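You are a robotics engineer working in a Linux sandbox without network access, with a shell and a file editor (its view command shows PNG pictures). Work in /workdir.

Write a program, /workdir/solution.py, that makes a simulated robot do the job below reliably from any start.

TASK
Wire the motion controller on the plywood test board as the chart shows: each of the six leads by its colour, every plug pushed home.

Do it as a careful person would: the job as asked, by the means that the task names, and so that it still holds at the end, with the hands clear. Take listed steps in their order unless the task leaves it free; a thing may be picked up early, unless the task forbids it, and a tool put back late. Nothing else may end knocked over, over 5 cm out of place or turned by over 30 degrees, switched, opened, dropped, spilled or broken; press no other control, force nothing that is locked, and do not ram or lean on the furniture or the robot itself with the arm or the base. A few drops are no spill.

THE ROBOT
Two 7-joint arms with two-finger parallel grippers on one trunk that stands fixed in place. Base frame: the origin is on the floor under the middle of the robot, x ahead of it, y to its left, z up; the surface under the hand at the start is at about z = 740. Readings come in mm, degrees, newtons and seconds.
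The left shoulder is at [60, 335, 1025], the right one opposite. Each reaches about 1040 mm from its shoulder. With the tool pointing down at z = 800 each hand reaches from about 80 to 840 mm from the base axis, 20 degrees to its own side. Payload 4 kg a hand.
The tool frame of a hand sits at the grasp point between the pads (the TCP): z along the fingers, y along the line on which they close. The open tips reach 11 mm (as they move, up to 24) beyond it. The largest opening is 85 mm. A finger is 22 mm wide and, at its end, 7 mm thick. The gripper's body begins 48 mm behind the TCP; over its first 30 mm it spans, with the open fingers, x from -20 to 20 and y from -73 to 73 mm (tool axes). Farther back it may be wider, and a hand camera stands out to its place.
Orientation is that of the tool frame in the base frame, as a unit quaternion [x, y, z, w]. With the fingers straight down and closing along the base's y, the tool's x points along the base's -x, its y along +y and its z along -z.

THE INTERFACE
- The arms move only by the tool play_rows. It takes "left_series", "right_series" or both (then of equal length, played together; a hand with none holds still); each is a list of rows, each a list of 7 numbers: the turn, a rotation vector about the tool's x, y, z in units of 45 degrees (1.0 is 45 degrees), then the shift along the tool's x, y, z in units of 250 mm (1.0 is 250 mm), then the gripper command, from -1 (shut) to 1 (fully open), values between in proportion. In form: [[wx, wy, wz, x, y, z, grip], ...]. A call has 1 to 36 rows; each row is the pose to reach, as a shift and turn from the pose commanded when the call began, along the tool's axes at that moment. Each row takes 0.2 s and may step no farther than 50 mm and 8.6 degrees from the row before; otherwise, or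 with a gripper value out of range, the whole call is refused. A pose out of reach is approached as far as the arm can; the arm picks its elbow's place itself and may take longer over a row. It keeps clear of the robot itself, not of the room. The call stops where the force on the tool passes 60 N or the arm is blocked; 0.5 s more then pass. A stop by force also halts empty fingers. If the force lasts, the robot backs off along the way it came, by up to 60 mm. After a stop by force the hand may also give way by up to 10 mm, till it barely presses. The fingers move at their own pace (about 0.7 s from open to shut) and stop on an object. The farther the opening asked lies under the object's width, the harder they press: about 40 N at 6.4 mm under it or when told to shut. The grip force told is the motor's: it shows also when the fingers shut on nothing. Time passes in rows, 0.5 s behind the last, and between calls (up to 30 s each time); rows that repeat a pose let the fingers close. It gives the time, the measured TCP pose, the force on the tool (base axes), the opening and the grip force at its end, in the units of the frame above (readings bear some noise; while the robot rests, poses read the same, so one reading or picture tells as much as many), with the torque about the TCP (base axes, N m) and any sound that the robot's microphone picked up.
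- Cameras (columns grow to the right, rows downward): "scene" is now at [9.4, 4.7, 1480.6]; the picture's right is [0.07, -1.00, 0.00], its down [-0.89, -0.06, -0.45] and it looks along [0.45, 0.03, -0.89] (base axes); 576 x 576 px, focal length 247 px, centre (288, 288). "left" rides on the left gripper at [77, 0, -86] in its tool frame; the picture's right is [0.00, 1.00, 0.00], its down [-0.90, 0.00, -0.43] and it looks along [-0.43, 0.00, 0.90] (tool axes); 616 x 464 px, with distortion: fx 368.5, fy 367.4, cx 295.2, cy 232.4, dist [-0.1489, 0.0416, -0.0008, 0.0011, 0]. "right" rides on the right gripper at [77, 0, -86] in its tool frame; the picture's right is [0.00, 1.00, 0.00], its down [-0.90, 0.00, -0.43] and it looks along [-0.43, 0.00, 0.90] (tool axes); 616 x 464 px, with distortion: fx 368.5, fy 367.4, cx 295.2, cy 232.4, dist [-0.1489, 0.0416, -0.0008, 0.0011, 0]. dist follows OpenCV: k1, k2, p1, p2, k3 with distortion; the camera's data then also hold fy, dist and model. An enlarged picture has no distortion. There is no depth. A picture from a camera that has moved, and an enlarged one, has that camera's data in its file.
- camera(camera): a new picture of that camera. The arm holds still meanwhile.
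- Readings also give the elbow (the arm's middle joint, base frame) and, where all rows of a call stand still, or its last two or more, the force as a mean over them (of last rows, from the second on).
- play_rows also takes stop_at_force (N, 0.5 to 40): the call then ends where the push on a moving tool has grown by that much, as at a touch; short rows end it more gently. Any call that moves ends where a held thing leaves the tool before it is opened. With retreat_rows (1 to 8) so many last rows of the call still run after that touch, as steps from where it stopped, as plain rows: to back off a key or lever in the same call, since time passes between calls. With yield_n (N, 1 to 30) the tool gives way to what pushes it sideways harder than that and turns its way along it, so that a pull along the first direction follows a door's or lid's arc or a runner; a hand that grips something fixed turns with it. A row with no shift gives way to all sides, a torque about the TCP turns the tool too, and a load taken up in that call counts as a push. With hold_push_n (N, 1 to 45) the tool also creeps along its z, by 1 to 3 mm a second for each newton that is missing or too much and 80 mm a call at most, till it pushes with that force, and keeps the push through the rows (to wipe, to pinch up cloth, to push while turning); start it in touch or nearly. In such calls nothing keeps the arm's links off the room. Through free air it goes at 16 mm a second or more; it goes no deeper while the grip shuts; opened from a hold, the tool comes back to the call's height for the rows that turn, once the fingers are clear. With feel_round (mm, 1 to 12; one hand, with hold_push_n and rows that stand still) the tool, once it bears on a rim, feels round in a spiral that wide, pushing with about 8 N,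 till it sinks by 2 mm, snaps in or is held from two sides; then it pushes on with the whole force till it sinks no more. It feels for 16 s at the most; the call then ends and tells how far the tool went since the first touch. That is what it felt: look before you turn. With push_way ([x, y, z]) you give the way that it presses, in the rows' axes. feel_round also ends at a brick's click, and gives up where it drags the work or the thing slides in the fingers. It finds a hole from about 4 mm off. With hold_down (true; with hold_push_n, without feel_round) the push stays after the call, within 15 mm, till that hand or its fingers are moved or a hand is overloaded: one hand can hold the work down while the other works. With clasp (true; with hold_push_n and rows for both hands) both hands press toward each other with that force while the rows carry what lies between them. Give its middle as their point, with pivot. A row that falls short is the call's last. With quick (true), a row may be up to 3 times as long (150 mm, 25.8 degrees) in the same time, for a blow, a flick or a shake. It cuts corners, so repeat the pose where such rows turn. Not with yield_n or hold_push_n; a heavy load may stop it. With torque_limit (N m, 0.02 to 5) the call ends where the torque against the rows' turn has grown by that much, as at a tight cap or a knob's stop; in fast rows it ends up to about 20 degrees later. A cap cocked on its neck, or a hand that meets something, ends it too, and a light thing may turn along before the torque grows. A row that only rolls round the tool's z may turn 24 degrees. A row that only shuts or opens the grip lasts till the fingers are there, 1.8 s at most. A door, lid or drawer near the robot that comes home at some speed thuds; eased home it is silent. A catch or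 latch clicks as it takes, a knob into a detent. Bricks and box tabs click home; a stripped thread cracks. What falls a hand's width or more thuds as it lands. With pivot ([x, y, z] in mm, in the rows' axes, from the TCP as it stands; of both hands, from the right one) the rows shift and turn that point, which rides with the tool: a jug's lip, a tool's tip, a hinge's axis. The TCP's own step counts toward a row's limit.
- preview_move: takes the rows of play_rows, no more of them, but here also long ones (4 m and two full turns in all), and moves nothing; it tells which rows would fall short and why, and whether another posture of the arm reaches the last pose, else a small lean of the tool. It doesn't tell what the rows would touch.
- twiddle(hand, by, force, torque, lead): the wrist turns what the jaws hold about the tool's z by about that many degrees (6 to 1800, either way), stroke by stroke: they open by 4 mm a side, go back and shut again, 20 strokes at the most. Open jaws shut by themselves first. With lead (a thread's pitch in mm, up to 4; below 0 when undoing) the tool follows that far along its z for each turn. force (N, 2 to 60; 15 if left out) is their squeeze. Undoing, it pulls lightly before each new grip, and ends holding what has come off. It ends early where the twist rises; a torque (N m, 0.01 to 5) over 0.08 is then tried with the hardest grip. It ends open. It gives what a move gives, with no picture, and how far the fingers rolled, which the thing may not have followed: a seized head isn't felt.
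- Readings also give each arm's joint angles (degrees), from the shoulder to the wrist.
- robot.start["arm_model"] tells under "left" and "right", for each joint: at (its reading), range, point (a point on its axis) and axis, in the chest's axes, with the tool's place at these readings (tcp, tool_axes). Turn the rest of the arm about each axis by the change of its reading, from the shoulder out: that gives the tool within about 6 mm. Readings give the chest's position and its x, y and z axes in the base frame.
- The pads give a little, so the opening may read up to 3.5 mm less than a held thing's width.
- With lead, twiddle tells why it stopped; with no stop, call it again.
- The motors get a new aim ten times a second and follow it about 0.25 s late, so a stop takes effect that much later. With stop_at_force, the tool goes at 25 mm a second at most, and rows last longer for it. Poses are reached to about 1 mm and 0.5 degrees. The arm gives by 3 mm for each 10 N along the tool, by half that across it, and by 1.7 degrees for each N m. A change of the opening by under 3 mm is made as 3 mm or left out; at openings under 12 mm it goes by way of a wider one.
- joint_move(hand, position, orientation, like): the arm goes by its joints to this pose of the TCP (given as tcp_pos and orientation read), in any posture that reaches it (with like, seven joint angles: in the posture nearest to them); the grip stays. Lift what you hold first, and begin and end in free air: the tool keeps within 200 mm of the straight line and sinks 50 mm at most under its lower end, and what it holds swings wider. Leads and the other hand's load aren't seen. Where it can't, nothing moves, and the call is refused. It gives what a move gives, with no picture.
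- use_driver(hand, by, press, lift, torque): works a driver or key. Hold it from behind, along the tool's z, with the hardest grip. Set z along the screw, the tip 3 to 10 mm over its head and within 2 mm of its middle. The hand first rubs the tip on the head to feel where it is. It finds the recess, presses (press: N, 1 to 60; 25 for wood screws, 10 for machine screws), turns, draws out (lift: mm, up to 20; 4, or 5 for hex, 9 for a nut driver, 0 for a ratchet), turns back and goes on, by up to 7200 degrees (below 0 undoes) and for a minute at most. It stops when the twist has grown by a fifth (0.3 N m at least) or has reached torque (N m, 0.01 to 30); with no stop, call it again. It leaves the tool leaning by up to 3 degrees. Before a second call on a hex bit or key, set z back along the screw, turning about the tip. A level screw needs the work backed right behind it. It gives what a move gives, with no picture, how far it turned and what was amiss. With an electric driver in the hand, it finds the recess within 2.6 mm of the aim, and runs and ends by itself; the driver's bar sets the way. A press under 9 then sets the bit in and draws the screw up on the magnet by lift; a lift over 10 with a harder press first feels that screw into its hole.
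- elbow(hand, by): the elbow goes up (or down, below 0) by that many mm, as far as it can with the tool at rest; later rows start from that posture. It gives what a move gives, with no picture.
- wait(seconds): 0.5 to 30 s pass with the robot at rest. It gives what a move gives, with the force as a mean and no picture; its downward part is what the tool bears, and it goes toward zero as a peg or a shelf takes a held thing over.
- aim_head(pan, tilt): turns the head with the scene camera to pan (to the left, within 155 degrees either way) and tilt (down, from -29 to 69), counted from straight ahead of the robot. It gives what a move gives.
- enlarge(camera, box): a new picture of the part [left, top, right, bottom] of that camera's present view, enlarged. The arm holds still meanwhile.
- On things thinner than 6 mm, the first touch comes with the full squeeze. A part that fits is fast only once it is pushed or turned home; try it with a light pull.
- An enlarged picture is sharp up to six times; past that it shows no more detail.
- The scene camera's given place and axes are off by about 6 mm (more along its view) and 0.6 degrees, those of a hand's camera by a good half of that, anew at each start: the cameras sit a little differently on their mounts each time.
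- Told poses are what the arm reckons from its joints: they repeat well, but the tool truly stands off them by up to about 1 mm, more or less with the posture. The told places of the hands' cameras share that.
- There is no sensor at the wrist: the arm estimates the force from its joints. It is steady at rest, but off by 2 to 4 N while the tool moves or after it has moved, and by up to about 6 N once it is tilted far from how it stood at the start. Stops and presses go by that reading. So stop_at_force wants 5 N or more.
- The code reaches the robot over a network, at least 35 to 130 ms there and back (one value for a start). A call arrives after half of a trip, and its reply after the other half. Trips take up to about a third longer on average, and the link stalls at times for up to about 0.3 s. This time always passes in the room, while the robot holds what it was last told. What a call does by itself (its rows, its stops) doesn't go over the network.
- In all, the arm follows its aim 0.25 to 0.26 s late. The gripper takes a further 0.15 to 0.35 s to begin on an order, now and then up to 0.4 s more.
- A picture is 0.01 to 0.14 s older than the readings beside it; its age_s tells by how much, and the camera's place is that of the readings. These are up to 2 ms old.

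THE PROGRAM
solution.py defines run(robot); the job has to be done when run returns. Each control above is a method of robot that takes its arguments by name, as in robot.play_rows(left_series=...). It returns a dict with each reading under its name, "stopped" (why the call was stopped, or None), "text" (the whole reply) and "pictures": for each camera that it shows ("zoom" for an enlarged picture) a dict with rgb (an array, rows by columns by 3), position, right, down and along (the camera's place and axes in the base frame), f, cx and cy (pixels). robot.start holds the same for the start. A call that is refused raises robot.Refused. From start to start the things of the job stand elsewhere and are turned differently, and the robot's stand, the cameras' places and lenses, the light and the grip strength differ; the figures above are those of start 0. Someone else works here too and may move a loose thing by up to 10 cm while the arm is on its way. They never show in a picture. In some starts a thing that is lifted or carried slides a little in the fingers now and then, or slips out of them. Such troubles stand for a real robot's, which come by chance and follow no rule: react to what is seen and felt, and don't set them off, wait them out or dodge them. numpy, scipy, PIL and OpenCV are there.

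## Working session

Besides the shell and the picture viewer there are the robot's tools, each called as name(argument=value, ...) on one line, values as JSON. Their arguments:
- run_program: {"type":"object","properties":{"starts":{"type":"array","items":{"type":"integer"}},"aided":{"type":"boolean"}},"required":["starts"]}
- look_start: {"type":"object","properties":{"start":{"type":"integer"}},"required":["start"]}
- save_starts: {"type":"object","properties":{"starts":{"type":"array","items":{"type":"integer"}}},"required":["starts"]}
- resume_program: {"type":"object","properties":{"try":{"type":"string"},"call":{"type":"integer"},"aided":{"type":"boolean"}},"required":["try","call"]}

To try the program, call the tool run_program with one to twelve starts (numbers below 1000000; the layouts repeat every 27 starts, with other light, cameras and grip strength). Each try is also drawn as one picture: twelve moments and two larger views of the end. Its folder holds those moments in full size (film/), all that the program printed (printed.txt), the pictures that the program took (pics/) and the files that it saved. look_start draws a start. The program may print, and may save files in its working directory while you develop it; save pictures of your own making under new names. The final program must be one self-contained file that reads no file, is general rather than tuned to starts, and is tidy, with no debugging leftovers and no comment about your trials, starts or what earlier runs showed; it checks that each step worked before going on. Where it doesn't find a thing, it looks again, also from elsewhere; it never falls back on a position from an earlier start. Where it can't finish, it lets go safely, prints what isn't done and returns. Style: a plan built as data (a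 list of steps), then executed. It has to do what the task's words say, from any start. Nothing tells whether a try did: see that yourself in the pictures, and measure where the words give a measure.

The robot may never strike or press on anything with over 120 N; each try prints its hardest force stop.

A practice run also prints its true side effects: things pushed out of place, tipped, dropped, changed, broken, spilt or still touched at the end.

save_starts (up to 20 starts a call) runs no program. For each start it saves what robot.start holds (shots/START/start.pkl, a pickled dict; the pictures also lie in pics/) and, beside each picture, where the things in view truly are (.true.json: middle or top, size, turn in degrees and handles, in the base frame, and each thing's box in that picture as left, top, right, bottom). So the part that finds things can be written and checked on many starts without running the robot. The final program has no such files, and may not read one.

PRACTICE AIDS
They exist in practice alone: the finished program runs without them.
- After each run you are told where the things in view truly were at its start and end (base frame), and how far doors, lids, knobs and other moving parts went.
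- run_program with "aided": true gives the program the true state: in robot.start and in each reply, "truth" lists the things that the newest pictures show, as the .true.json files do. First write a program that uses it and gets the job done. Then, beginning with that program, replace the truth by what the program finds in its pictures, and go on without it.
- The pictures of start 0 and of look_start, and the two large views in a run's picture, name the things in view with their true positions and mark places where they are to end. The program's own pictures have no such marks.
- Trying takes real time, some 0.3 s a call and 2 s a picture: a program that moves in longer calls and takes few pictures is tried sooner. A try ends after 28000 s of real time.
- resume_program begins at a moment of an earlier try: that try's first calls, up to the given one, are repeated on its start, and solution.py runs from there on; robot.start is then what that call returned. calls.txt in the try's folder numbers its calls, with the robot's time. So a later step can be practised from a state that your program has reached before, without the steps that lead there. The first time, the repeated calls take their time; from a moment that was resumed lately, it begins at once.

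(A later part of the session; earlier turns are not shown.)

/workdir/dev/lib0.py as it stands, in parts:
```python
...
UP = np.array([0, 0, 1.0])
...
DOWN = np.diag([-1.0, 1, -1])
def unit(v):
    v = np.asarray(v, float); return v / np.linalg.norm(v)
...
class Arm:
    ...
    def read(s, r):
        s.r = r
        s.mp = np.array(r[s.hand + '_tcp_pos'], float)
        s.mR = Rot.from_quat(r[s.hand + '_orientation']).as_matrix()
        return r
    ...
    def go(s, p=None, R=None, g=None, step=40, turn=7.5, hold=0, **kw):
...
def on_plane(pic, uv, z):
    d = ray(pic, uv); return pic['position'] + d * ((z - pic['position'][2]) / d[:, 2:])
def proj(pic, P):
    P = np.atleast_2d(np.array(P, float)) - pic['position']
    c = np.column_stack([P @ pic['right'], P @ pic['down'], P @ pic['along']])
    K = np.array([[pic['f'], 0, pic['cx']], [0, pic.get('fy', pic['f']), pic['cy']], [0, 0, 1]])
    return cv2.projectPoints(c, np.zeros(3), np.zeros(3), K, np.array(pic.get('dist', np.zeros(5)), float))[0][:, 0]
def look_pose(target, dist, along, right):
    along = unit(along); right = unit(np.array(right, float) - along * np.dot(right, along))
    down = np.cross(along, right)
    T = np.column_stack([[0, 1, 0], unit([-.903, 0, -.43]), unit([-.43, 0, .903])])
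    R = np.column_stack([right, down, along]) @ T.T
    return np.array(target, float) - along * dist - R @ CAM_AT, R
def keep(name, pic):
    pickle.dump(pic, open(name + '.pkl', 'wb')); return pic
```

```bash
cd /workdir; ls -R runs/003_start0; cat runs/003_start0/calls.txt | cut -c1-200; cat runs/003_start0/printed.txt | head -60
```

```text
runs/003_start0:
board.pkl
board_w.pkl
calls.txt
ctl0.pkl
ctl0_w.pkl
ctl1.pkl
ctl1_w.pkl
dev0.pkl
dev0_w.pkl
dev1.pkl
dev1_w.pkl
film
film.png
green_w.pkl
pics
printed.txt
solution.py

runs/003_start0/film:
00_0s.png
01_0s.png
02_5s.png
03_5s.png
04_10s.png
05_10s.png
06_16s.png
07_16s.png
08_22s.png
09_22s.png
10_22s.png
11_22s.png

runs/003_start0/pics:
000_left.json
000_left.png
000_right.json
000_right.png
000_scene.json
000_scene.png
003_scene.json
003_scene.png
005_left.json
005_left.png
006_zoom.json
006_zoom.png
008_left.json
008_left.png
009_zoom.json
009_zoom.png
012_left.json
012_left.png
013_zoom.json
013_zoom.png
015_left.json
015_left.png
016_zoom.json
016_zoom.png
019_left.json
019_left.png
020_zoom.json
020_zoom.png
025_left.json
025_left.png
1 3.4 s play_rows
2 4.8 s aim_head
3 4.9 s camera
4 6.9 s play_rows
5 7.0 s camera
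6 7.1 s enlarge
7 8.6 s play_rows
8 8.7 s camera
9 8.8 s enlarge
10 10.2 s play_rows
11 10.3 s camera
12 10.4 s enlarge
13 13.6 s play_rows
14 13.7 s camera
15 13.8 s enlarge
16 16.2 s play_rows
17 16.3 s camera
18 16.4 s enlarge
19 17.7 s play_rows
20 20.3 s play_rows
21 21.6 s play_rows
22 21.7 s camera
time_s: 3.4
left_tcp_pos: [519.0, 161.3, 1031.7]
left_orientation: [0.002, 1.0, 0.001, 0.001]
left_ft_force: [-0.9, 0.1, -1.0]
left_wrist_torque: [-0.03, -0.08, -0.17]
left_grip_width: 85.1
left_grasp_force: 0.2
left_joint angles: [-3.0, 30.7, -39.8, 75.1, 19.4, 80.9, 144.3]
left_elbow: [271.1, 347.9, 1389.0]
right_tcp_pos: [350.1, -349.8, 1049.8]
right_orientation: [0.001, 1.0, 0.001, 0.0]
right_ft_force: [-0.8, 1.2, -0.1]
right_wrist_torque: [-0.02, 0.1, 0.0]
right_grip_width: 85.1
right_grasp_force: 0.1
right_joint angles: [-89.8, 7.8, -92.2, 105.9, 8.0, 74.5, 175.4]
right_elbow: [47.9, -381.0, 1443.2]
right joints allow a turn about the tool's z of: [360.0, -70.0]
chest position: [-0.1, 0.0, 1024.6]
chest axes: [[1.0, 0.0, 0.0], [0.0, 1.0, 0.0], [0.0, 0.0, 1.0]]
head pan, tilt: [4.2, 63.2] dict_keys(['stopped', 'text', 'time_s', 'left_tcp_pos', 'left_orientation', 'left_ft_force', 'left_wrist_torque', 'left_grip_width', 'left_grasp_force', 'left_joint angles', 'left_elbow', 'right_tcp_pos', 'right_orientation', 'right_ft_force', 'right_wrist_torque', 'right_grip_width', 'right_grasp_force', 'right_joint angles', 'right_elbow', "right joints allow a turn about the tool's z of", 'chest position', 'chest axes', 'head pan, tilt', 'truth', 'pictures']) []
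time_s: 4.8
left_tcp_pos: [519.0, 161.3, 1031.8]
left_orientation: [0.002, 1.0, 0.001, 0.001]
left_ft_force: [-0.9, 0.0, -0.8]
left_wrist_torque: [-0.02, -0.08, -0.17]
left_grip_width: 85.1
left_grasp_force: 0.0
left_joint angles: [-3.0, 30.7, -39.8, 75.1, 19.4, 80.9, 144.3]
left_elbow: [269.9, 348.2, 1389.2]
right_tcp_pos: [350.1, -349.8, 1049.8]
right_orientation: [0.0, 1.0, 0.0, 0.0]
right_ft_force: [-0.8, 1.4, 0.0]
right_wrist_torque: [-0.05, 0.09, 0.0]
right_grip_width: 85.1
right_grasp_force: 0.1
right_joint angles: [-89.7, 7.8, -92.1, 105.9, 8.0, 74.5, 175.4]
right_elbow: [47.9, -381.0, 1443.2]
chest position: [-0.1, 0.0, 1024.6]
chest axes: [[1.0, 0.0, 0.0], [0.0, 1.0, 0.0], [0.0, 0.0, 1.0]]
head pan, tilt: [0.0, 40.0] []
1.42 times; it has an f, cx and cy of its own {'position': array([ 551.8,   46.7, 1081.5]), 'right': array([ 0.0022,  1.    , -0.0017]), 'down': array([ 0.9834, -0.0019,  0.1812]), 'along': array([ 0.1812, -0.0022, -0.9834]), 'f': 522.2, 'cx': 340.4, 'cy': 225.3, 'age_s': 0.032} (462, 616, 3)
Traceback (most recent call last):
  File "solution.py", line 90, in run
    zoom(robot, 'left', P, 110, nm)
    ~~~~^^^^^^^^^^^^^^^^^^^^^^^^^^^
  File "solution.py", line 73, in zoom
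    r = robot.enlarge(camera=hand, box=[u - half, v - half * .75, u + half, v + half * .75])
Refused: 496.68556607443963 is not a number from 0 to 464
```

```bash
cd /workdir; cat > dev/sheet.py <<'E'
import sys,cv2,numpy as np
out,n,sc=sys.argv[1],int(sys.argv[2]),float(sys.argv[3])
ims=[]
for f in sys.argv[4:]:
    im=cv2.imread(f)
    im=cv2.resize(im,None,fx=sc,fy=sc,interpolation=cv2.INTER_AREA if sc<1 else cv2.INTER_CUBIC)
    cv2.putText(im,f.split('/')[-1][:-4],(4,16),0,0.55,(0,255,255),2)
    ims.append(im)
H=max(i.shape[0] for i in ims);W=max(i.shape[1] for i in ims)
ims=[cv2.copyMakeBorder(i,0,H-i.shape[0],0,W-i.shape[1],0) for i in ims]
while len(ims)%n: ims.append(np.zeros_like(ims[0]))
cv2.imwrite(out,np.vstack([np.hstack(ims[i:i+n]) for i in range(0,len(ims),n)]))
E
P=runs/003_start0/pics; python3 dev/sheet.py out/a.png 3 1 $P/003_scene.png $P/006_zoom.png $P/009_zoom.png $P/013_zoom.png $P/016_zoom.png $P/020_zoom.png $P/025_left.png $P/008_left.png runs/003_start0/film/11_22s.png
```

```text
(no output)
```

View /workdir/out/a.png

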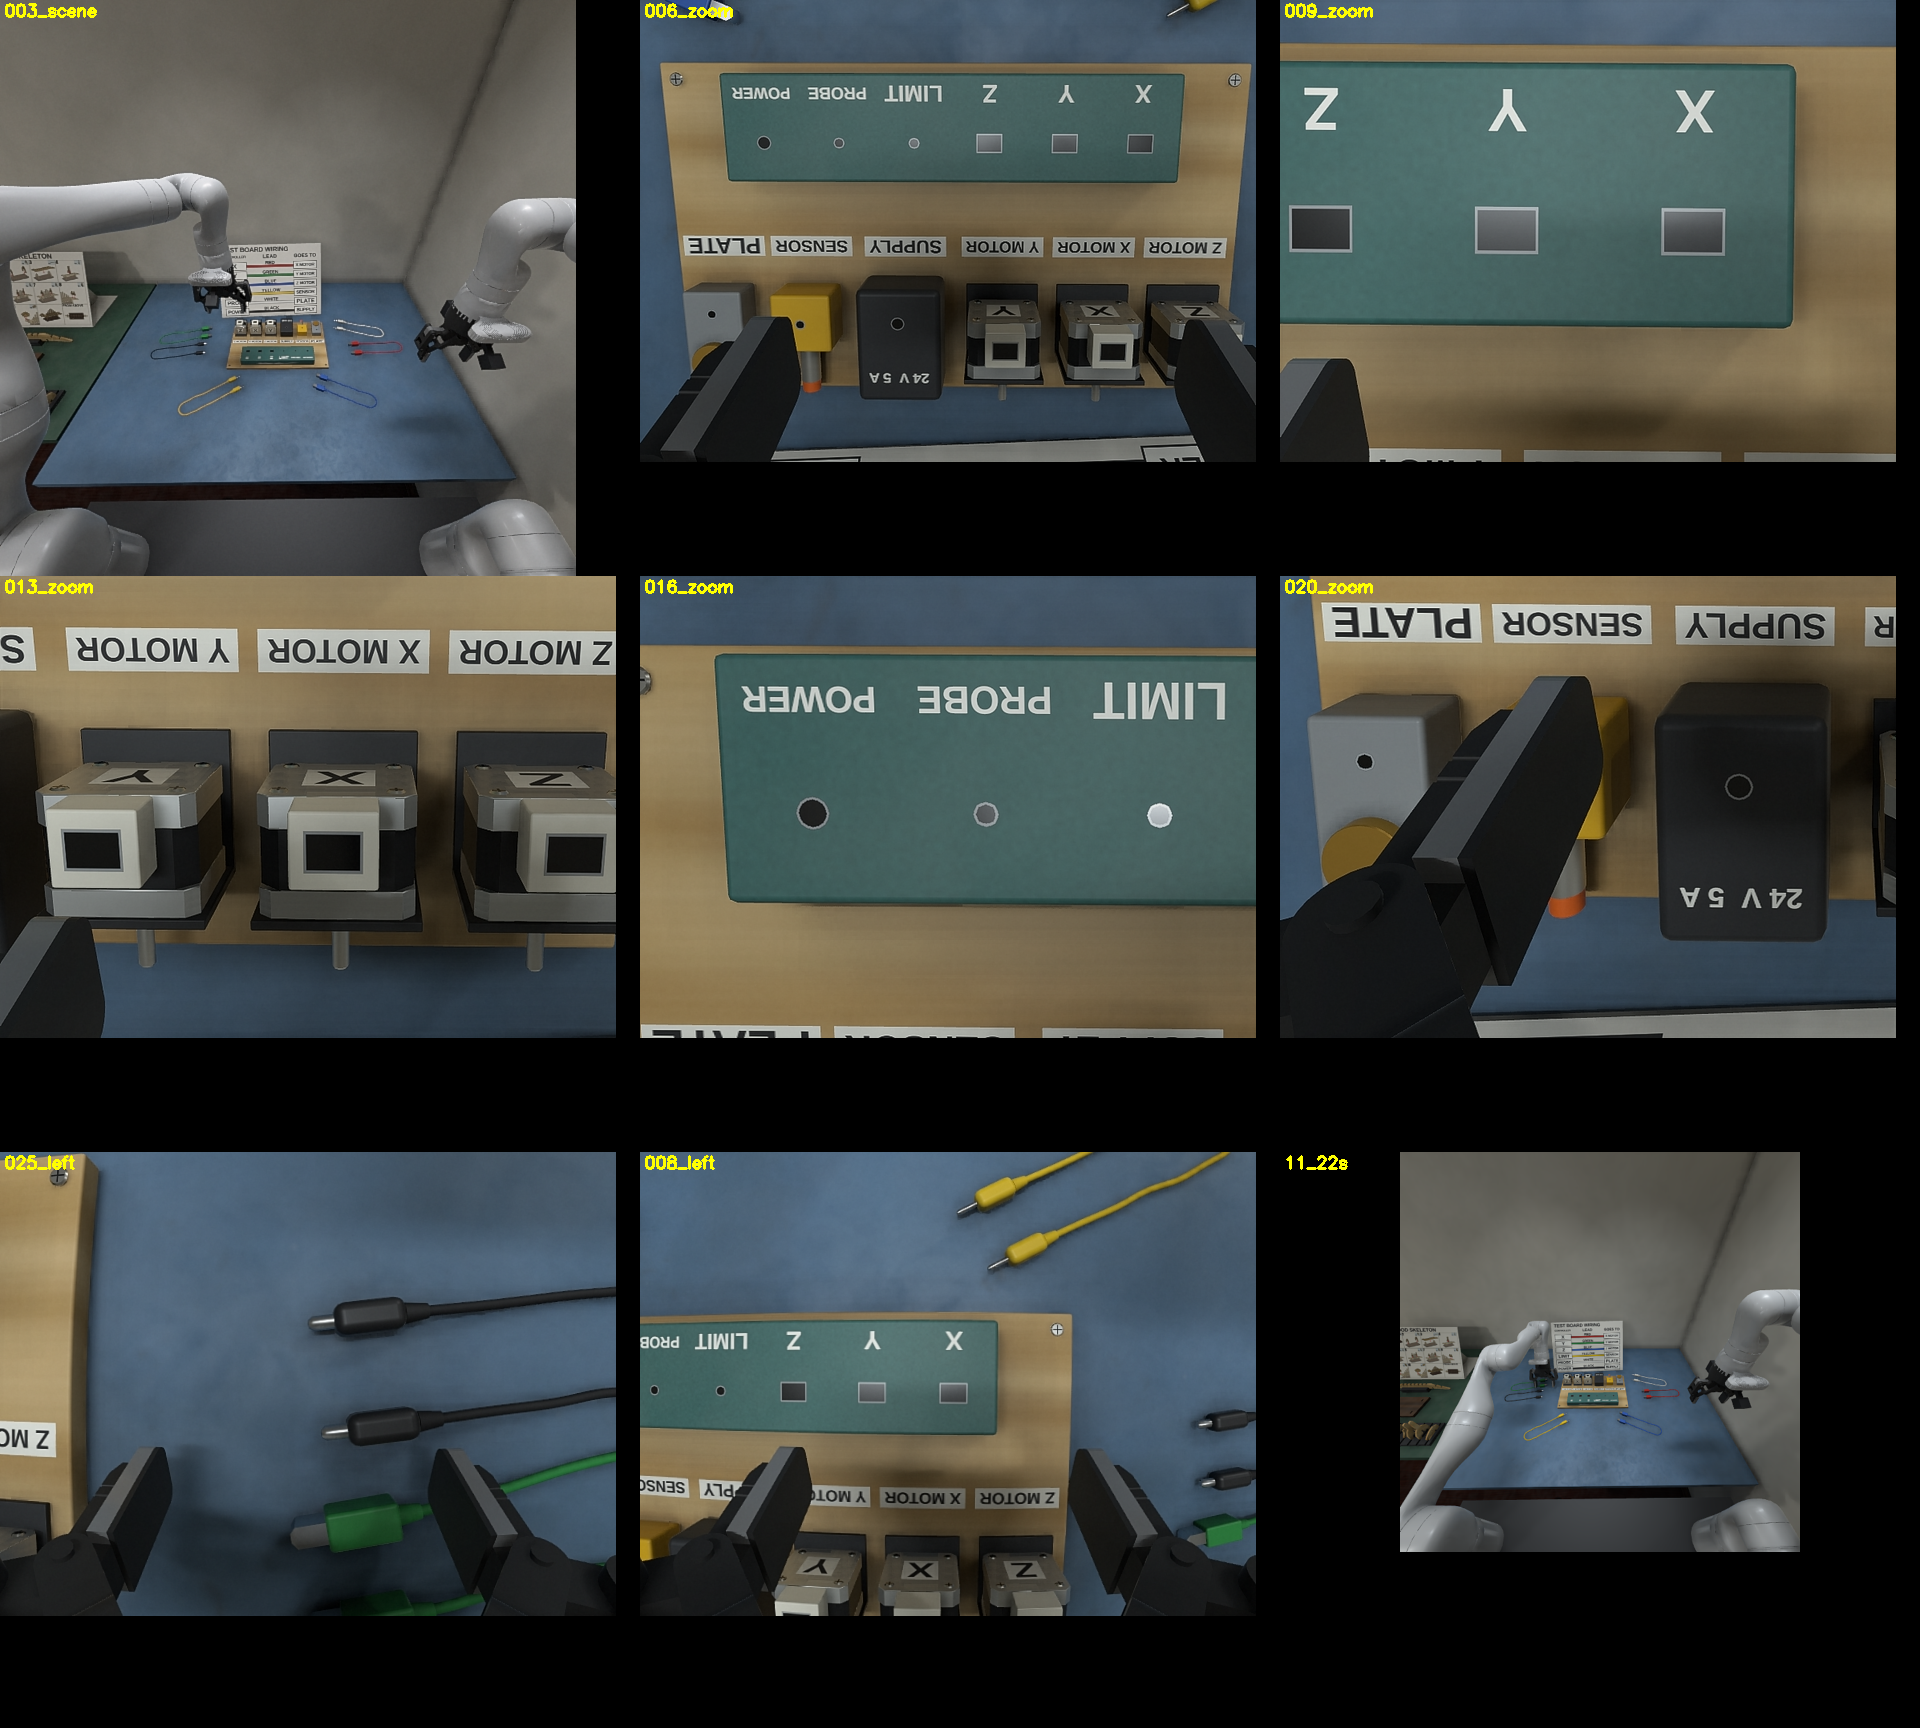

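```bash
cd /workdir; cat > dev/kin.py <<'E'
class Chain:
    def __init__(s, start, hand):
        m = start['arm_model'][hand]
        C = np.array(start['chest axes'], float).T; c = np.array(start['chest position'], float)
        s.at = np.array(m['at']); s.lo, s.hi = np.array(m['range']).T
        s.point = np.array(m['point']) @ C.T + c
        s.axis = np.array([unit(a) for a in m['axis']]) @ C.T
        s.tcp = C @ m['tcp'] + c
        s.R = Rot.from_matrix(C @ np.array(m['tool_axes']).T).as_matrix()
    def fk(s, q):
        turns = Rot.from_rotvec(s.axis * np.radians(q - s.at)[:, None]).as_matrix()
        M, t = np.eye(3), np.zeros(3); P, A = [], []
        for T, pt, ax in zip(turns, s.point, s.axis):
            P.append(M @ pt + t); A.append(M @ ax)
            t = t + M @ (pt - T @ pt); M = M @ T
        return M @ s.tcp + t, M @ s.R, np.array(P), np.array(A)
    def ik(s, p, R, q, n=60, margin=3, pref=None):
        q = np.array(q, float)
        for _ in range(n):
            tp, tR, P, A = s.fk(q)
            e = np.r_[(p - tp) / 200, Rot.from_matrix(R @ tR.T).as_rotvec()]
            if np.linalg.norm(e) < 1e-3: return q, 0.0
            J = np.vstack([np.cross(A, tp - P).T / 200, A.T])
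            free = np.ones(7)
            for _ in range(3):
                Jf = J * free
                dq = np.degrees(Jf.T @ np.linalg.solve(Jf @ Jf.T + 2e-3 * np.eye(6), e))
                bad = ((q >= s.hi - margin - 1e-6) & (dq > 0)) | ((q <= s.lo + margin + 1e-6) & (dq < 0))
                if not bad.any(): break
                free[bad] = 0
            dq *= min(1, 20 / max(1e-9, np.abs(dq).max()))
            q = np.clip(q + dq, s.lo + margin, s.hi - margin)
        return q, float(np.linalg.norm(e))
E
cat > dev/t1.py <<'E'
exec(open('dev/lib0.py').read()); exec(open('dev/kin.py').read())
np.set_printoptions(precision=1,suppress=True,linewidth=200)
d=pickle.load(open('shots/0/start.pkl','rb'))
K={h:Chain(d,h) for h in ['left','right']}
print(K['right'].fk(np.array([-89.8, 7.8, -92.2, 105.9, 8.0, 74.5, 175.4])))
print(K['left'].fk(np.zeros(7)));print(K['right'].fk(np.zeros(7)))
rng=np.random.default_rng(0)
def sols(h,p,R,n=40):
    out=[]
    for i in range(n):
        q,e=K[h].ik(np.array(p,float),R,rng.uniform(K[h].lo,K[h].hi))
        if e==0:
            P=K[h].fk(q)[2]
            if P[3][2]>1000: out.append((q,P[3],P[5]))
    return out
def pickR(dv,a):
    dv=unit(dv); z=dv*math.sin(math.radians(a))-UP*math.cos(math.radians(a)); x=dv*math.cos(math.radians(a))+UP*math.sin(math.radians(a))
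    return np.column_stack([x,np.cross(z,x),z])
for h,p,R in [('left',[700,330,765],pickR([0,-1,0],50)),('right',[600,-250,765],pickR([0,1,0],50)),('left',[660,100,830],pickR([-1,0,0],-40)),('right',[660,-100,830],pickR([-1,0,0],-40))]:
    print(h,p,'from start',K[h].ik(np.array(p,float),R,K[h].at))
    for q,e,w in sorted(sols(h,p,R),key=lambda t:-t[1][2])[:12]: print('   ',q,e,w)
# room
pic=pickle.load(open('shots/0/start.pkl','rb'))['pictures']['scene']
import json
pic=json.load(open('runs/003_start0/pics/003_scene.json')); pic={k:np.array(v) if isinstance(v,list) else v for k,v in pic.items()}
print(on_plane(pic,[(403,283),(515,478),(35,485),(158,284),(222,317),(320,317)],740))
E
python3 dev/t1.py
```

```text
(array([ 350.1, -349.5, 1050. ]), array([[-1.,  0.,  0.],
       [ 0.,  1.,  0.],
       [-0.,  0., -1.]]), array([[  59.9, -330. ,  896.2],
       [  54.5, -330. , 1024.6],
       [  48.3, -358.6, 1233.1],
       [  48.1, -380.8, 1442.3],
       [ 248.1, -358.4, 1387.7],
       [ 349.9, -350.1, 1359.5],
       [ 350. , -349.7, 1192. ]]), array([[ 0. ,  0. ,  1. ],
       [ 1. ,  0. ,  0. ],
       [-0. ,  0.1, -1. ],
       [-0. ,  1. ,  0.1],
       [-1. , -0.1,  0.3],
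       [-0.1,  1. ,  0. ],
       [-0. , -0. ,  1. ]]))
(array([  59.9,  328.6, 2069.2]), array([[-1.,  0.,  0.],
       [-0., -1., -0.],
       [ 0., -0.,  1.]]), array([[  59.9,  330. ,  896.2],
       [  59.9,  335.4, 1024.6],
       [  59.9,  341.8, 1235. ],
       [  60. ,  335.4, 1445.3],
       [  60. ,  329. , 1653.7],
       [  60. ,  328.8, 1759.7],
       [  59.9,  328.7, 1927.1]]), array([[ 0.,  0., -1.],
       [-0.,  1.,  0.],
       [ 0., -0.,  1.],
       [-0.,  1.,  0.],
       [ 0., -0.,  1.],
       [-0.,  1.,  0.],
       [ 0., -0.,  1.]]))
(array([  59.8, -328.7, 2069.2]), array([[-1.,  0., -0.],
       [-0., -1., -0.],
       [-0., -0.,  1.]]), array([[  59.9, -330. ,  896.2],
       [  59.9, -335.4, 1024.6],
       [  59.9, -341.7, 1235. ],
       [  59.8, -335.4, 1445.4],
       [  59.8, -329. , 1653.8],
       [  59.8, -328.9, 1759.7],
       [  59.8, -328.7, 1927.2]]), array([[ 0.,  0.,  1.],
       [ 0.,  1.,  0.],
       [ 0.,  0., -1.],
       [-0.,  1.,  0.],
       [ 0.,  0., -1.],
       [-0.,  1.,  0.],
       [ 0.,  0., -1.]]))
left [700, 330, 765] from start (array([-28.9,  79.9, -29. ,  42.2, -18.5,  78.6, 115.3]), 0.0)
    [154.6 -77.1 170.3  43.4 143.7 -83.3 -56.3] [ 437.9  489.6 1119.4] [700. 567. 964.]
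    [ 160.1  -76.9 -172.    43.   -52.4   88.7  128.6] [ 451.6  452.4 1119.1] [699.8 567.1 963.9]
    [-23.   77.3  -8.3  42.8 -38.5  82.6 122.8] [ 435.4  495.3 1118.1] [699.8 567.1 963.9]
    [152.1 -77.8 162.3  43.6 -28.9  81.2 121.1] [ 431.3  506.5 1115.6] [699.9 567.1 963.9]
    [-25.4  78.1 -16.5  42.4 149.3 -80.8 -60.1] [ 429.   511.5 1113.2] [700.1 567.  964. ]
    [-27.4  79.  -23.4  42.3 -24.   79.4 117.5] [ 423.4  525.1 1107.5] [699.9 567.1 963.9]
    [ 165.3  -78.3 -154.8   42.4  112.3  -95.1  -48.6] [ 463.4  417.6 1107.3] [700. 567. 964.]
    [ -9.1  79.5  36.9  43.8 100.9 -98.5 -47.9] [ 467.9  402.3 1097.6] [700. 567. 964.]
    [ -8.6  79.7  38.6  44.1 -80.5  99.2 132.4] [ 468.9  399.1 1095.6] [699.7 567.  963.9]
    [146.2 -81.1 141.   44.1 172.  -77.7 -67.5] [ 414.2  547.  1093.4] [700. 567. 964.]
    [  -6.    82.    49.3   44.1   89.8 -103.8  -47.5] [ 474.1  381.  1078.6] [700.1 567.1 964. ]
    [ -5.1  82.8  52.9  44.3 -93.6 105.4 132.5] [ 475.6  375.3 1072.1] [699.9 567.1 963.9]
right [600, -250, 765] from start (array([-32.8,  68.2, -31.5,  79.6, -23.2,  54. , 122.5]), 0.0)
    [-15.4  62.9   1.7  80.4 125.8 -68.1 -37.7] [ 419.7 -434.5 1216.2] [ 600. -487.  964.]
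    [ 165.7  -63.1 -172.    80.3  122.8  -72.8  -34.5] [ 428.3 -405.2 1214.4] [ 600.1 -487.   964. ]
    [151.9 -64.3 162.9  81.  -37.1  59.9 134.1] [ 402.3 -492.4 1208.4] [ 599.8 -487.2  963.8]
    [-25.2  64.6 -16.3  80.  -39.   59.4 133.2] [ 400.7 -496.5 1206.9] [ 599.9 -487.2  963.8]
    [-25.9  64.8 -17.6  79.9 -37.7  58.9 132.4] [ 399.2 -500.8 1205.6] [ 599.9 -487.2  963.8]
    [-25.9  64.8 -17.7  79.9 -37.6  58.8 132.4] [ 399.1 -501.2 1205.5] [ 599.8 -487.2  963.8]
    [142.3 -69.1 143.9  81.5 -17.   53.  120.1] [ 380.3 -556.  1178.3] [ 599.8 -487.3  963.9]
    [139.7 -71.3 137.9  81.6 170.3 -51.8 -65.4] [ 373.4 -574.3 1163.8] [ 600.  -487.   964.1]
    [-38.2  72.5 -43.7  79.3 171.9 -51.4 -68.3] [ 369.7 -583.1 1155.4] [ 599.9 -487.   964. ]
    [-41.6  76.5 -52.5  79.1   4.   51.1 102.9] [ 359.7 -606.9 1127.6] [ 600.  -487.2  963.8]
    [ 134.6  -77.2  124.8   81.8 -172.   -51.1  -78.7] [ 358.2 -610.6 1122.5] [ 600.  -487.   964.1]
    [ -43.1   78.8  -57.1   79.1 -169.7  -51.5  -81.7] [ 354.8 -617.3 1111.7] [ 600.  -487.   964.1]
left [660, 100, 830] from start (array([ 53.6,  48.2,  37.3, 104. ,  79.8,  -5.2,  63.4]), 0.0)
    [-158.5  -43.8  172.   103.5  102.1   22.1   59. ] [ 323.5  206.6 1329. ] [ 461.2   99.9 1067.2]
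    [-158.5  -43.8  172.   103.5  102.1   22.1   58.9] [ 323.6  206.6 1328.9] [ 461.1  100.  1067.1]
    [-158.5  -43.8  172.   103.6  -77.5  -22.1 -121.4] [ 323.6  206.7 1328.9] [ 460.9  100.1 1067. ]
    [-170.5  -46.7  153.3  104.   104.5   34.    63.3] [ 356.9  262.4 1315.4] [ 461.   100.  1067.1]
    [ 47.9  45.9  27.9 103.9 123.5   1.6  23. ] [ 268.3  108.4 1315.3] [ 461.1   99.8 1067.2]
    [-136.4  -45.9 -154.2  102.6  -41.3   -1.6 -169.3] [ 268.1  107.4 1315.2] [ 461.   100.1 1067. ]
    [-135.7  -46.2 -153.1  102.6  -16.6   -1.2  165.6] [ 266.4  104.1 1313.9] [ 461.   100.1 1067.1]
    [ 48.7  46.1  29.2 104.  -25.9  -1.1 172. ] [ 266.4  104.7 1313.9] [ 461.   100.1 1067.1]
    [-135.4  -46.3 -152.5  102.6    1.1   -1.1  147.7] [ 265.5  102.5 1313.3] [ 461.1  100.1 1067.1]
    [ 49.   46.2  29.8 104.   -5.9  -1.  151.9] [ 265.5  103.  1313.2] [ 461.1  100.1 1067.1]
    [ 49.1  46.3  29.9 104.   -0.4  -1.  146.3] [ 265.2  102.6 1313. ] [ 461.1  100.1 1067.1]
    [  49.4   46.4   30.2  104.  -168.3    1.   -46. ] [ 264.5  101.2 1312.4] [ 461.    99.9 1067.1]
right [660, -100, 830] from start (array([ 40.2,  44.1,  15.8, 103.5,  98. ,   9.1,  52.7]), 0.0)
    [-158.5  -43.8  172.   103.6  -77.6  -22.1 -121.3] [ 323.6 -206.8 1329. ] [ 460.9 -100.2 1067. ]
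    [  19.7   44.9  -15.2  102.8  -80.   -28.1 -118.7] [ 340.2 -235.5 1323.9] [ 461.  -100.1 1067. ]
    [-140.8  -44.7 -161.1  102.9  -73.2   -5.7 -134.9] [ 279.2 -128.1 1322.1] [ 460.9 -100.3 1067. ]
    [-137.   -45.7 -155.3  102.6  123.8    2.1   26. ] [ 269.8 -110.6 1316.4] [ 461.1  -99.9 1067.1]
    [ 48.1  46.   28.2 103.9 129.8   1.5  16.6] [ 267.8 -107.5 1315. ] [ 461.1  -99.9 1067.1]
    [-135.8  -46.1 -153.3  102.6  -22.5   -1.2  171.5] [ 266.7 -104.8 1314.2] [ 461.1 -100.2 1067.1]
    [ 48.7  46.1  29.2 104.  -25.7  -1.1 171.8] [ 266.2 -104.7 1314. ] [ 461.1 -100.1 1067.2]
    [ 48.7  46.1  29.2 104.  -25.5  -1.1 171.7] [ 266.3 -104.7 1314. ] [ 461.1 -100.2 1067.1]
    [ 48.9  46.2  29.5 104.  163.6   1.  -17.6] [ 265.7 -103.6 1313.6] [ 460.9  -99.9 1067.1]
    [ 48.9  46.2  29.6 104.  -12.5  -1.  158.5] [ 265.7 -103.6 1313.5] [ 461.1 -100.2 1067.2]
    [ 48.9  46.2  29.5 104.  163.4   1.  -17.4] [ 265.7 -103.6 1313.5] [ 460.9  -99.9 1067.1]
    [ 49.   46.3  29.6 104.  168.2   1.  -22.3] [ 265.5 -103.1 1313.3] [ 460.9  -99.9 1067. ]
[[ 991.4 -574.1  740. ]
 [ 202.7 -576.5  740. ]
 [ 189.3  631.   740. ]
 [ 984.3  644.3  740. ]
 [ 760.7  281.2  740. ]
 [ 760.5 -137.2  740. ]]
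```

```bash
cd /workdir; cat > dev/util.py <<'E'
np.set_printoptions(precision=1, suppress=True, linewidth=200)
def zoom(robot, cam, P, half, name=None, pic=None):
    pic = pic or robot.camera(camera=cam)['pictures'][cam]
    H, W = pic['rgb'].shape[:2]
    u, v = proj(pic, P)[0]; hv = half * H / W
    u = np.clip(u, half, W - half); v = np.clip(v, hv, H - hv)
    r = robot.enlarge(camera=cam, box=[float(u - half), float(v - hv), float(u + half), float(v + hv)])
    if name: keep(name, r['pictures']['zoom'])
    return r
def pickR(dv, a):
    dv = unit(dv); z = dv * math.sin(math.radians(a)) - UP * math.cos(math.radians(a)); x = dv * math.cos(math.radians(a)) + UP * math.sin(math.radians(a))
    return np.column_stack([x, np.cross(z, x), z])
def show(tag, A):
    r = A.r; h = A.hand
    print(tag, 't', r['time_s'], 'p', A.mp, 'err', A.mp - A.p, 'q', np.array(r[h + '_joint angles']), 'el', np.array(r[h + '_elbow']), 'F', r[h + '_ft_force'], 'w', r[h + '_grip_width'], r[h + '_grasp_force'], r['stopped'], [l for l in r['text'].split('\n') if not l.startswith(('left', 'right', 'chest', 'head', 'time'))])
E
cat > dev/e2.py <<'E'
def run(robot):
    L, Rr = Arm(robot, 'left'), Arm(robot, 'right')
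    robot.aim_head(pan=50, tilt=40); robot.camera(camera='scene')
    robot.aim_head(pan=-50, tilt=40); robot.camera(camera='scene')
    robot.aim_head(pan=0, tilt=45)
    # side views of plugs
    P = np.array([440, -114, 747.]); dv = unit([8, 20, 0])
    p, R = look_pose(P, 160, [0.25, 0, -1], [0, 1, 0]); Rr.go(p, R); show('blue', Rr)
    zoom(robot, 'right', P, 75, 'blue')
    p, R = look_pose(P, 160, [1, 0.3, -0.9], [-0.3, 1, 0]); Rr.go(p + [0, 0, 0], R); show('blue', Rr)
    zoom(robot, 'right', P, 75, 'blue2')
    Rr.go([400, -250, 1000], DOWN); show('r', Rr)
    P = np.array([439, 154, 746.]); dv = unit([11, -20, 0])
    p, R = look_pose(P, 160, [0.25, 0, -1], [0, 1, 0]); L.go(p, R); show('yel', L)
    zoom(robot, 'left', P, 75, 'yel')
    a = 55
    R = pickR(dv, a)
    corner = P + dv * (-3) + UP * (741.5 - 746)
    tcp = corner - 24.5 * R[:, 2] + 11 * R[:, 0]
    L.go(tcp + UP * 80, R, 32); show('above', L)
    robot.camera(camera='left')
    L.go(tcp + UP * 10); show('above', L)
    zoom(robot, 'left', P, 150)
    L.go(tcp - UP * 4, step=3, stop_at_force=6); show('touch', L)
    L.go(L.mp + UP * 1.5); show('up', L)
    L.go(g=0, hold=1); show('shut', L)
    zoom(robot, 'left', P, 150)
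    L.go(L.p + UP * 60); show('lift', L)
    zoom(robot, 'left', P + UP * 60, 150)
    robot.camera(camera='scene')
    for k in range(4):
        L.go(L.p + UP * 90, step=20); show('lift', L)
        zoom(robot, 'scene', L.p - UP * 100, 110)
    Rr.go([400, -60, 860], pickR([0, -1, 0], -50)); show('r', Rr)
    for k in range(3):
        robot.camera(camera='right')
        r = robot.camera(camera='scene')
        print(r['time_s'], [(t['centre'], t.get('tilt')) for t in r['truth'] if t['name'].startswith('yellow')] if isinstance(r['truth'], list) else r['truth'])
E
cat dev/lib0.py dev/kin.py dev/util.py dev/e2.py > solution.py
```

```text
(no output)
```

run_program(starts=[0], aided=true)

```text
start 0: the program crashed; ended at 38 s after 44 calls; force stops 0; side effects: cw limit plug in is still touched; picture: runs/004_start0/film.png
truly, at the start (base frame, mm): red lead middle [602.0, -369.0, 743.0]; red plug middle [575.0, -267.0, 747.0], turned -83.0 degrees; red plug middle [615.0, -264.0, 747.0], turned -76.0 degrees; green lead middle [656.0, 414.0, 743.0]; green plug middle [654.0, 309.0, 747.0], turned -74.0 degrees; green plug middle [694.0, 317.0, 747.0], turned -72.0 degrees; blue lead middle [420.0, -217.0, 743.0]; blue plug middle [440.0, -114.0, 747.0], turned -109.0 degrees; blue plug middle [477.0, -129.0, 747.0], turned -102.0 degrees; yellow lead middle [407.0, 255.0, 743.0]; yellow plug middle [439.0, 154.0, 746.0], turned -57.0 degrees; yellow plug middle [474.0, 173.0, 746.0], turned -48.0 degrees; white lead middle [687.0, -325.0, 743.0]; white plug middle [692.0, -220.0, 746.0], turned -103.0 degrees; white plug middle [731.0, -230.0, 746.0], turned -87.0 degrees; black lead middle [586.0, 416.0, 743.0]
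truly, at the end (base frame, mm): green lead middle [656.0, 414.0, 743.0]; green plug middle [654.0, 309.0, 747.0], turned -74.0 degrees; green plug middle [694.0, 317.0, 747.0], turned -72.0 degrees; blue lead middle [420.0, -217.0, 743.0]; blue plug middle [440.0, -114.0, 747.0], turned -109.0 degrees; blue plug middle [477.0, -129.0, 747.0], turned -102.0 degrees; yellow lead middle [400.0, 208.0, 1026.0]; yellow plug middle [439.0, 153.0, 1169.0], turned 125.0 degrees; yellow plug middle [409.0, 219.0, 841.0], turned 109.0 degrees; white lead middle [687.0, -325.0, 743.0]; black lead middle [586.0, 416.0, 743.0]; black plug middle [579.0, 313.0, 746.0], turned -74.0 degrees; black plug middle [619.0, 318.0, 746.0], turned -56.0 degrees
 5 (left hand): the force on the tool changed by as much as was asked; the commanded pose now lies on the row's line, as far along as the tool got"]
up t 24.4 p [431.2 168.5 764.9] err [ 0.1  0.  -0.4] q [-57.4  89.  -62.1 138.8 -21.7 -26.4 121.9] el [ 279.   688.9 1037.9] F [-2.6, 1.1, -2.4] w 31.9 0.0 None []
shut t 25.8 p [431.2 168.5 764.8] err [ 0.1  0.  -0.5] q [-57.4  89.  -62.1 138.8 -21.7 -26.4 121.9] el [ 279.   688.9 1037.9] F [-2.7, 1.3, -2.5] w 12.0 40.0 None []
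lift t 27.0 p [430.5 168.4 825.9] err [-0.6 -0.1  0.6] q [-57.5  78.2 -69.  141.  -29.6 -22.9 117.8] el [ 273.1  681.1 1116.8] F [-4.6, 0.9, -3.0] w 12.0 39.6 None []
lift t 29.0 p [431.3 168.7 915.6] err [0.2 0.2 0.3] q [-61.5  57.5 -76.7 139.3 -38.4  -7.6 109.6] el [ 217.8  644.  1256. ] F [-3.6, 1.4, -2.3] w 12.0 39.2 None []
lift t 30.8 p [ 430.9  168.7 1005.6] err [-0.2  0.2  0.3] q [-72.1  35.6 -82.8 132.7 -44.6  16.1 102.7] el [ 122.9  560.9 1370.9] F [-2.3, 0.9, -2.6] w 12.0 39.9 None []
lift t 32.7 p [ 430.4  168.8 1095.2] err [-0.7  0.3 -0.1] q [-92.1  21.  -96.  123.  -44.8  38.2  93.2] el [  41.8  474.  1419.9] F [-4.3, 1.2, -2.9] w 12.0 39.6 None []
lift t 34.5 p [ 430.2  168.9 1184.7] err [-0.9  0.4 -0.6] q [-109.8   18.3 -113.8  110.3  -37.9   52.2   77.6] el [   4.1  444.1 1426.2] F [-2.5, 1.4, -3.4] w 12.0 38.9 None []
right stopped stopped in row 10 (right hand): the arm was blocked (upper arm on something outside); the commanded pose is now the measured one
r t 38.1 p [ 400.7 -135.7  919.4] err [0. 0. 0.] q [-46.   39.6 -81.2 127.6  43.2  26.  171.7] el [ 234.8 -526.9 1353.1] F [-2.3, -1.6, -1.9] w 85.1 0.1 stopped in row 10 (right hand): the arm was blocked (upper arm on something outside); the commanded pose is now the measured one ['the right upper arm leant on something, up to 55 N', 'hardest press of base, trunk or arm so far: 53 N', 'stops so far: 1', 'stopped in row 10 (right hand): the arm was blocked (upper arm on something outside); the commanded pose is now the measured one']
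Traceback (most recent call last):
  File "solution.py", line 154, in run
    print(r['time_s'], [(t['centre'], t.get('tilt')) for t in r['truth'] if t['name'].startswith('yellow')] if isinstance(r['truth'], list) else r['truth'])
          ~^^^^^^^^^^
KeyError: 'time_s'
```

```bash
cd /workdir; head -12 runs/004_start0/printed.txt; P=runs/004_start0/pics; ls $P/*.png | tr '\n' ' '; python3 dev/sheet.py out/a.png 4 0.8 $(ls $P/*_scene.png | sed -n 2,3p) $P/*zoom.png $(ls $P/*_scene.png | tail -1) $(ls $P/*_right.png | tail -1)
```

```text
blue t 8.0 p [ 459.1 -114.1  801.9] err [-0.5 -0.1 -0.8] q [  4.1  49.5 -35.8  91.3  24.2  58.2 133.2] el [ 377.  -314.  1301.2] F [-1.6, -0.7, 0.9] w 85.1 0.1 None []
blue t 10.7 p [ 424.1 -118.6  803.3] err [-0.5  0.  -0.5] q [ 62.   33.8  36.4 134.2  64.5 -13.9  95.8] el [ 176.9 -124.  1371.9] F [-2.1, -0.4, -0.6] w 85.1 0.1 None []
r t 14.3 p [ 400.  -249.6 1000.5] err [0.  0.4 0.5] q [-33.2  16.3 -57.8 104.6  14.8  67.2 150.5] el [ 150.1 -399.1 1429.9] F [0.1, 0.5, 0.4] w 85.1 0.1 None []
yel t 16.1 p [458.6 154.1 801.8] err [-0.   0.1  0.1] q [ -0.2  47.7 -35.   95.   24.4  56.5 136.7] el [ 369.   338.  1310.9] F [-1.2, -0.7, 0.1] w 85.1 0.0 None []
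above t 20.3 p [431.3 168.9 845. ] err [0.4 0.2 0.4] q [-58.1  74.2 -71.  141.1 -32.3 -20.6 116.6] el [ 264.9  676.9 1144.9] F [-2.6, 0.8, -1.8] w 31.9 0.0 None []
above t 21.5 p [430.7 168.5 774.7] err [-0.2 -0.2  0.1] q [-57.2  87.1 -62.6 139.4 -21.2 -25.8 119.7] el [ 280.1  688.2 1051.9] F [-3.4, 1.0, -2.1] w 31.9 0.1 None []
left stopped stopped in row 5 (left hand): the force on the tool changed by as much as was asked; the commanded pose now lies on the row's line, as far along as the tool got
touch t 23.6 p [431.1 168.5 763.8] err [0. 0. 0.] q [-57.4  89.3 -62.  138.8 -21.6 -26.5 122. ] el [ 278.9  688.9 1036. ] F [-2.5, 2.1, -1.2] w 31.9 0.7 stopped in row 5 (left hand): the force on the tool changed by as much as was asked; the commanded pose now lies on the row's line, as far along as the tool got ["stopped in row 5 (left hand): the force on the tool changed by as much as was asked; the commanded pose now lies on the row's line, as far along as the tool got"]
up t 24.4 p [431.2 168.5 764.9] err [ 0.1  0.  -0.4] q [-57.4  89.  -62.1 138.8 -21.7 -26.4 121.9] el [ 279.   688.9 1037.9] F [-2.6, 1.1, -2.4] w 31.9 0.0 None []
shut t 25.8 p [431.2 168.5 764.8] err [ 0.1  0.  -0.5] q [-57.4  89.  -62.1 138.8 -21.7 -26.4 121.9] el [ 279.   688.9 1037.9] F [-2.7, 1.3, -2.5] w 12.0 40.0 None []
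lift t 27.0 p [430.5 168.4 825.9] err [-0.6 -0.1  0.6] q [-57.5  78.2 -69.  141.  -29.6 -22.9 117.8] el [ 273.1  681.1 1116.8] F [-4.6, 0.9, -3.0] w 12.0 39.6 None []
lift t 29.0 p [431.3 168.7 915.6] err [0.2 0.2 0.3] q [-61.5  57.5 -76.7 139.3 -38.4  -7.6 109.6] el [ 217.8  644.  1256. ] F [-3.6, 1.4, -2.3] w 12.0 39.2 None []
runs/004_start0/pics/000_left.png runs/004_start0/pics/000_right.png runs/004_start0/pics/000_scene.png runs/004_start0/pics/002_scene.png runs/004_start0/pics/004_scene.png runs/004_start0/pics/007_right.png runs/004_start0/pics/008_zoom.png runs/004_start0/pics/011_right.png runs/004_start0/pics/012_zoom.png runs/004_start0/pics/016_left.png runs/004_start0/pics/017_zoom.png runs/004_start0/pics/019_left.png runs/004_start0/pics/022_left.png runs/004_start0/pics/023_zoom.png runs/004_start0/pics/027_left.png runs/004_start0/pics/028_zoom.png runs/004_start0/pics/031_left.png runs/004_start0/pics/032_zoom.png runs/004_start0/pics/033_scene.png runs/004_start0/pics/035_scene.png runs/004_start0/pics/036_zoom.png runs/004_start0/pics/038_scene.png runs/004_start0/pics/039_zoom.png runs/004_start0/pics/041_scene.png runs/004_start0/pics/042_zoom.png runs/004_start0/pics/044_scene.png runs/004_start0/pics/045_zoom.png runs/004_start0/pics/047_right.png runs/004_start0/pics/048_scene.png 
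```

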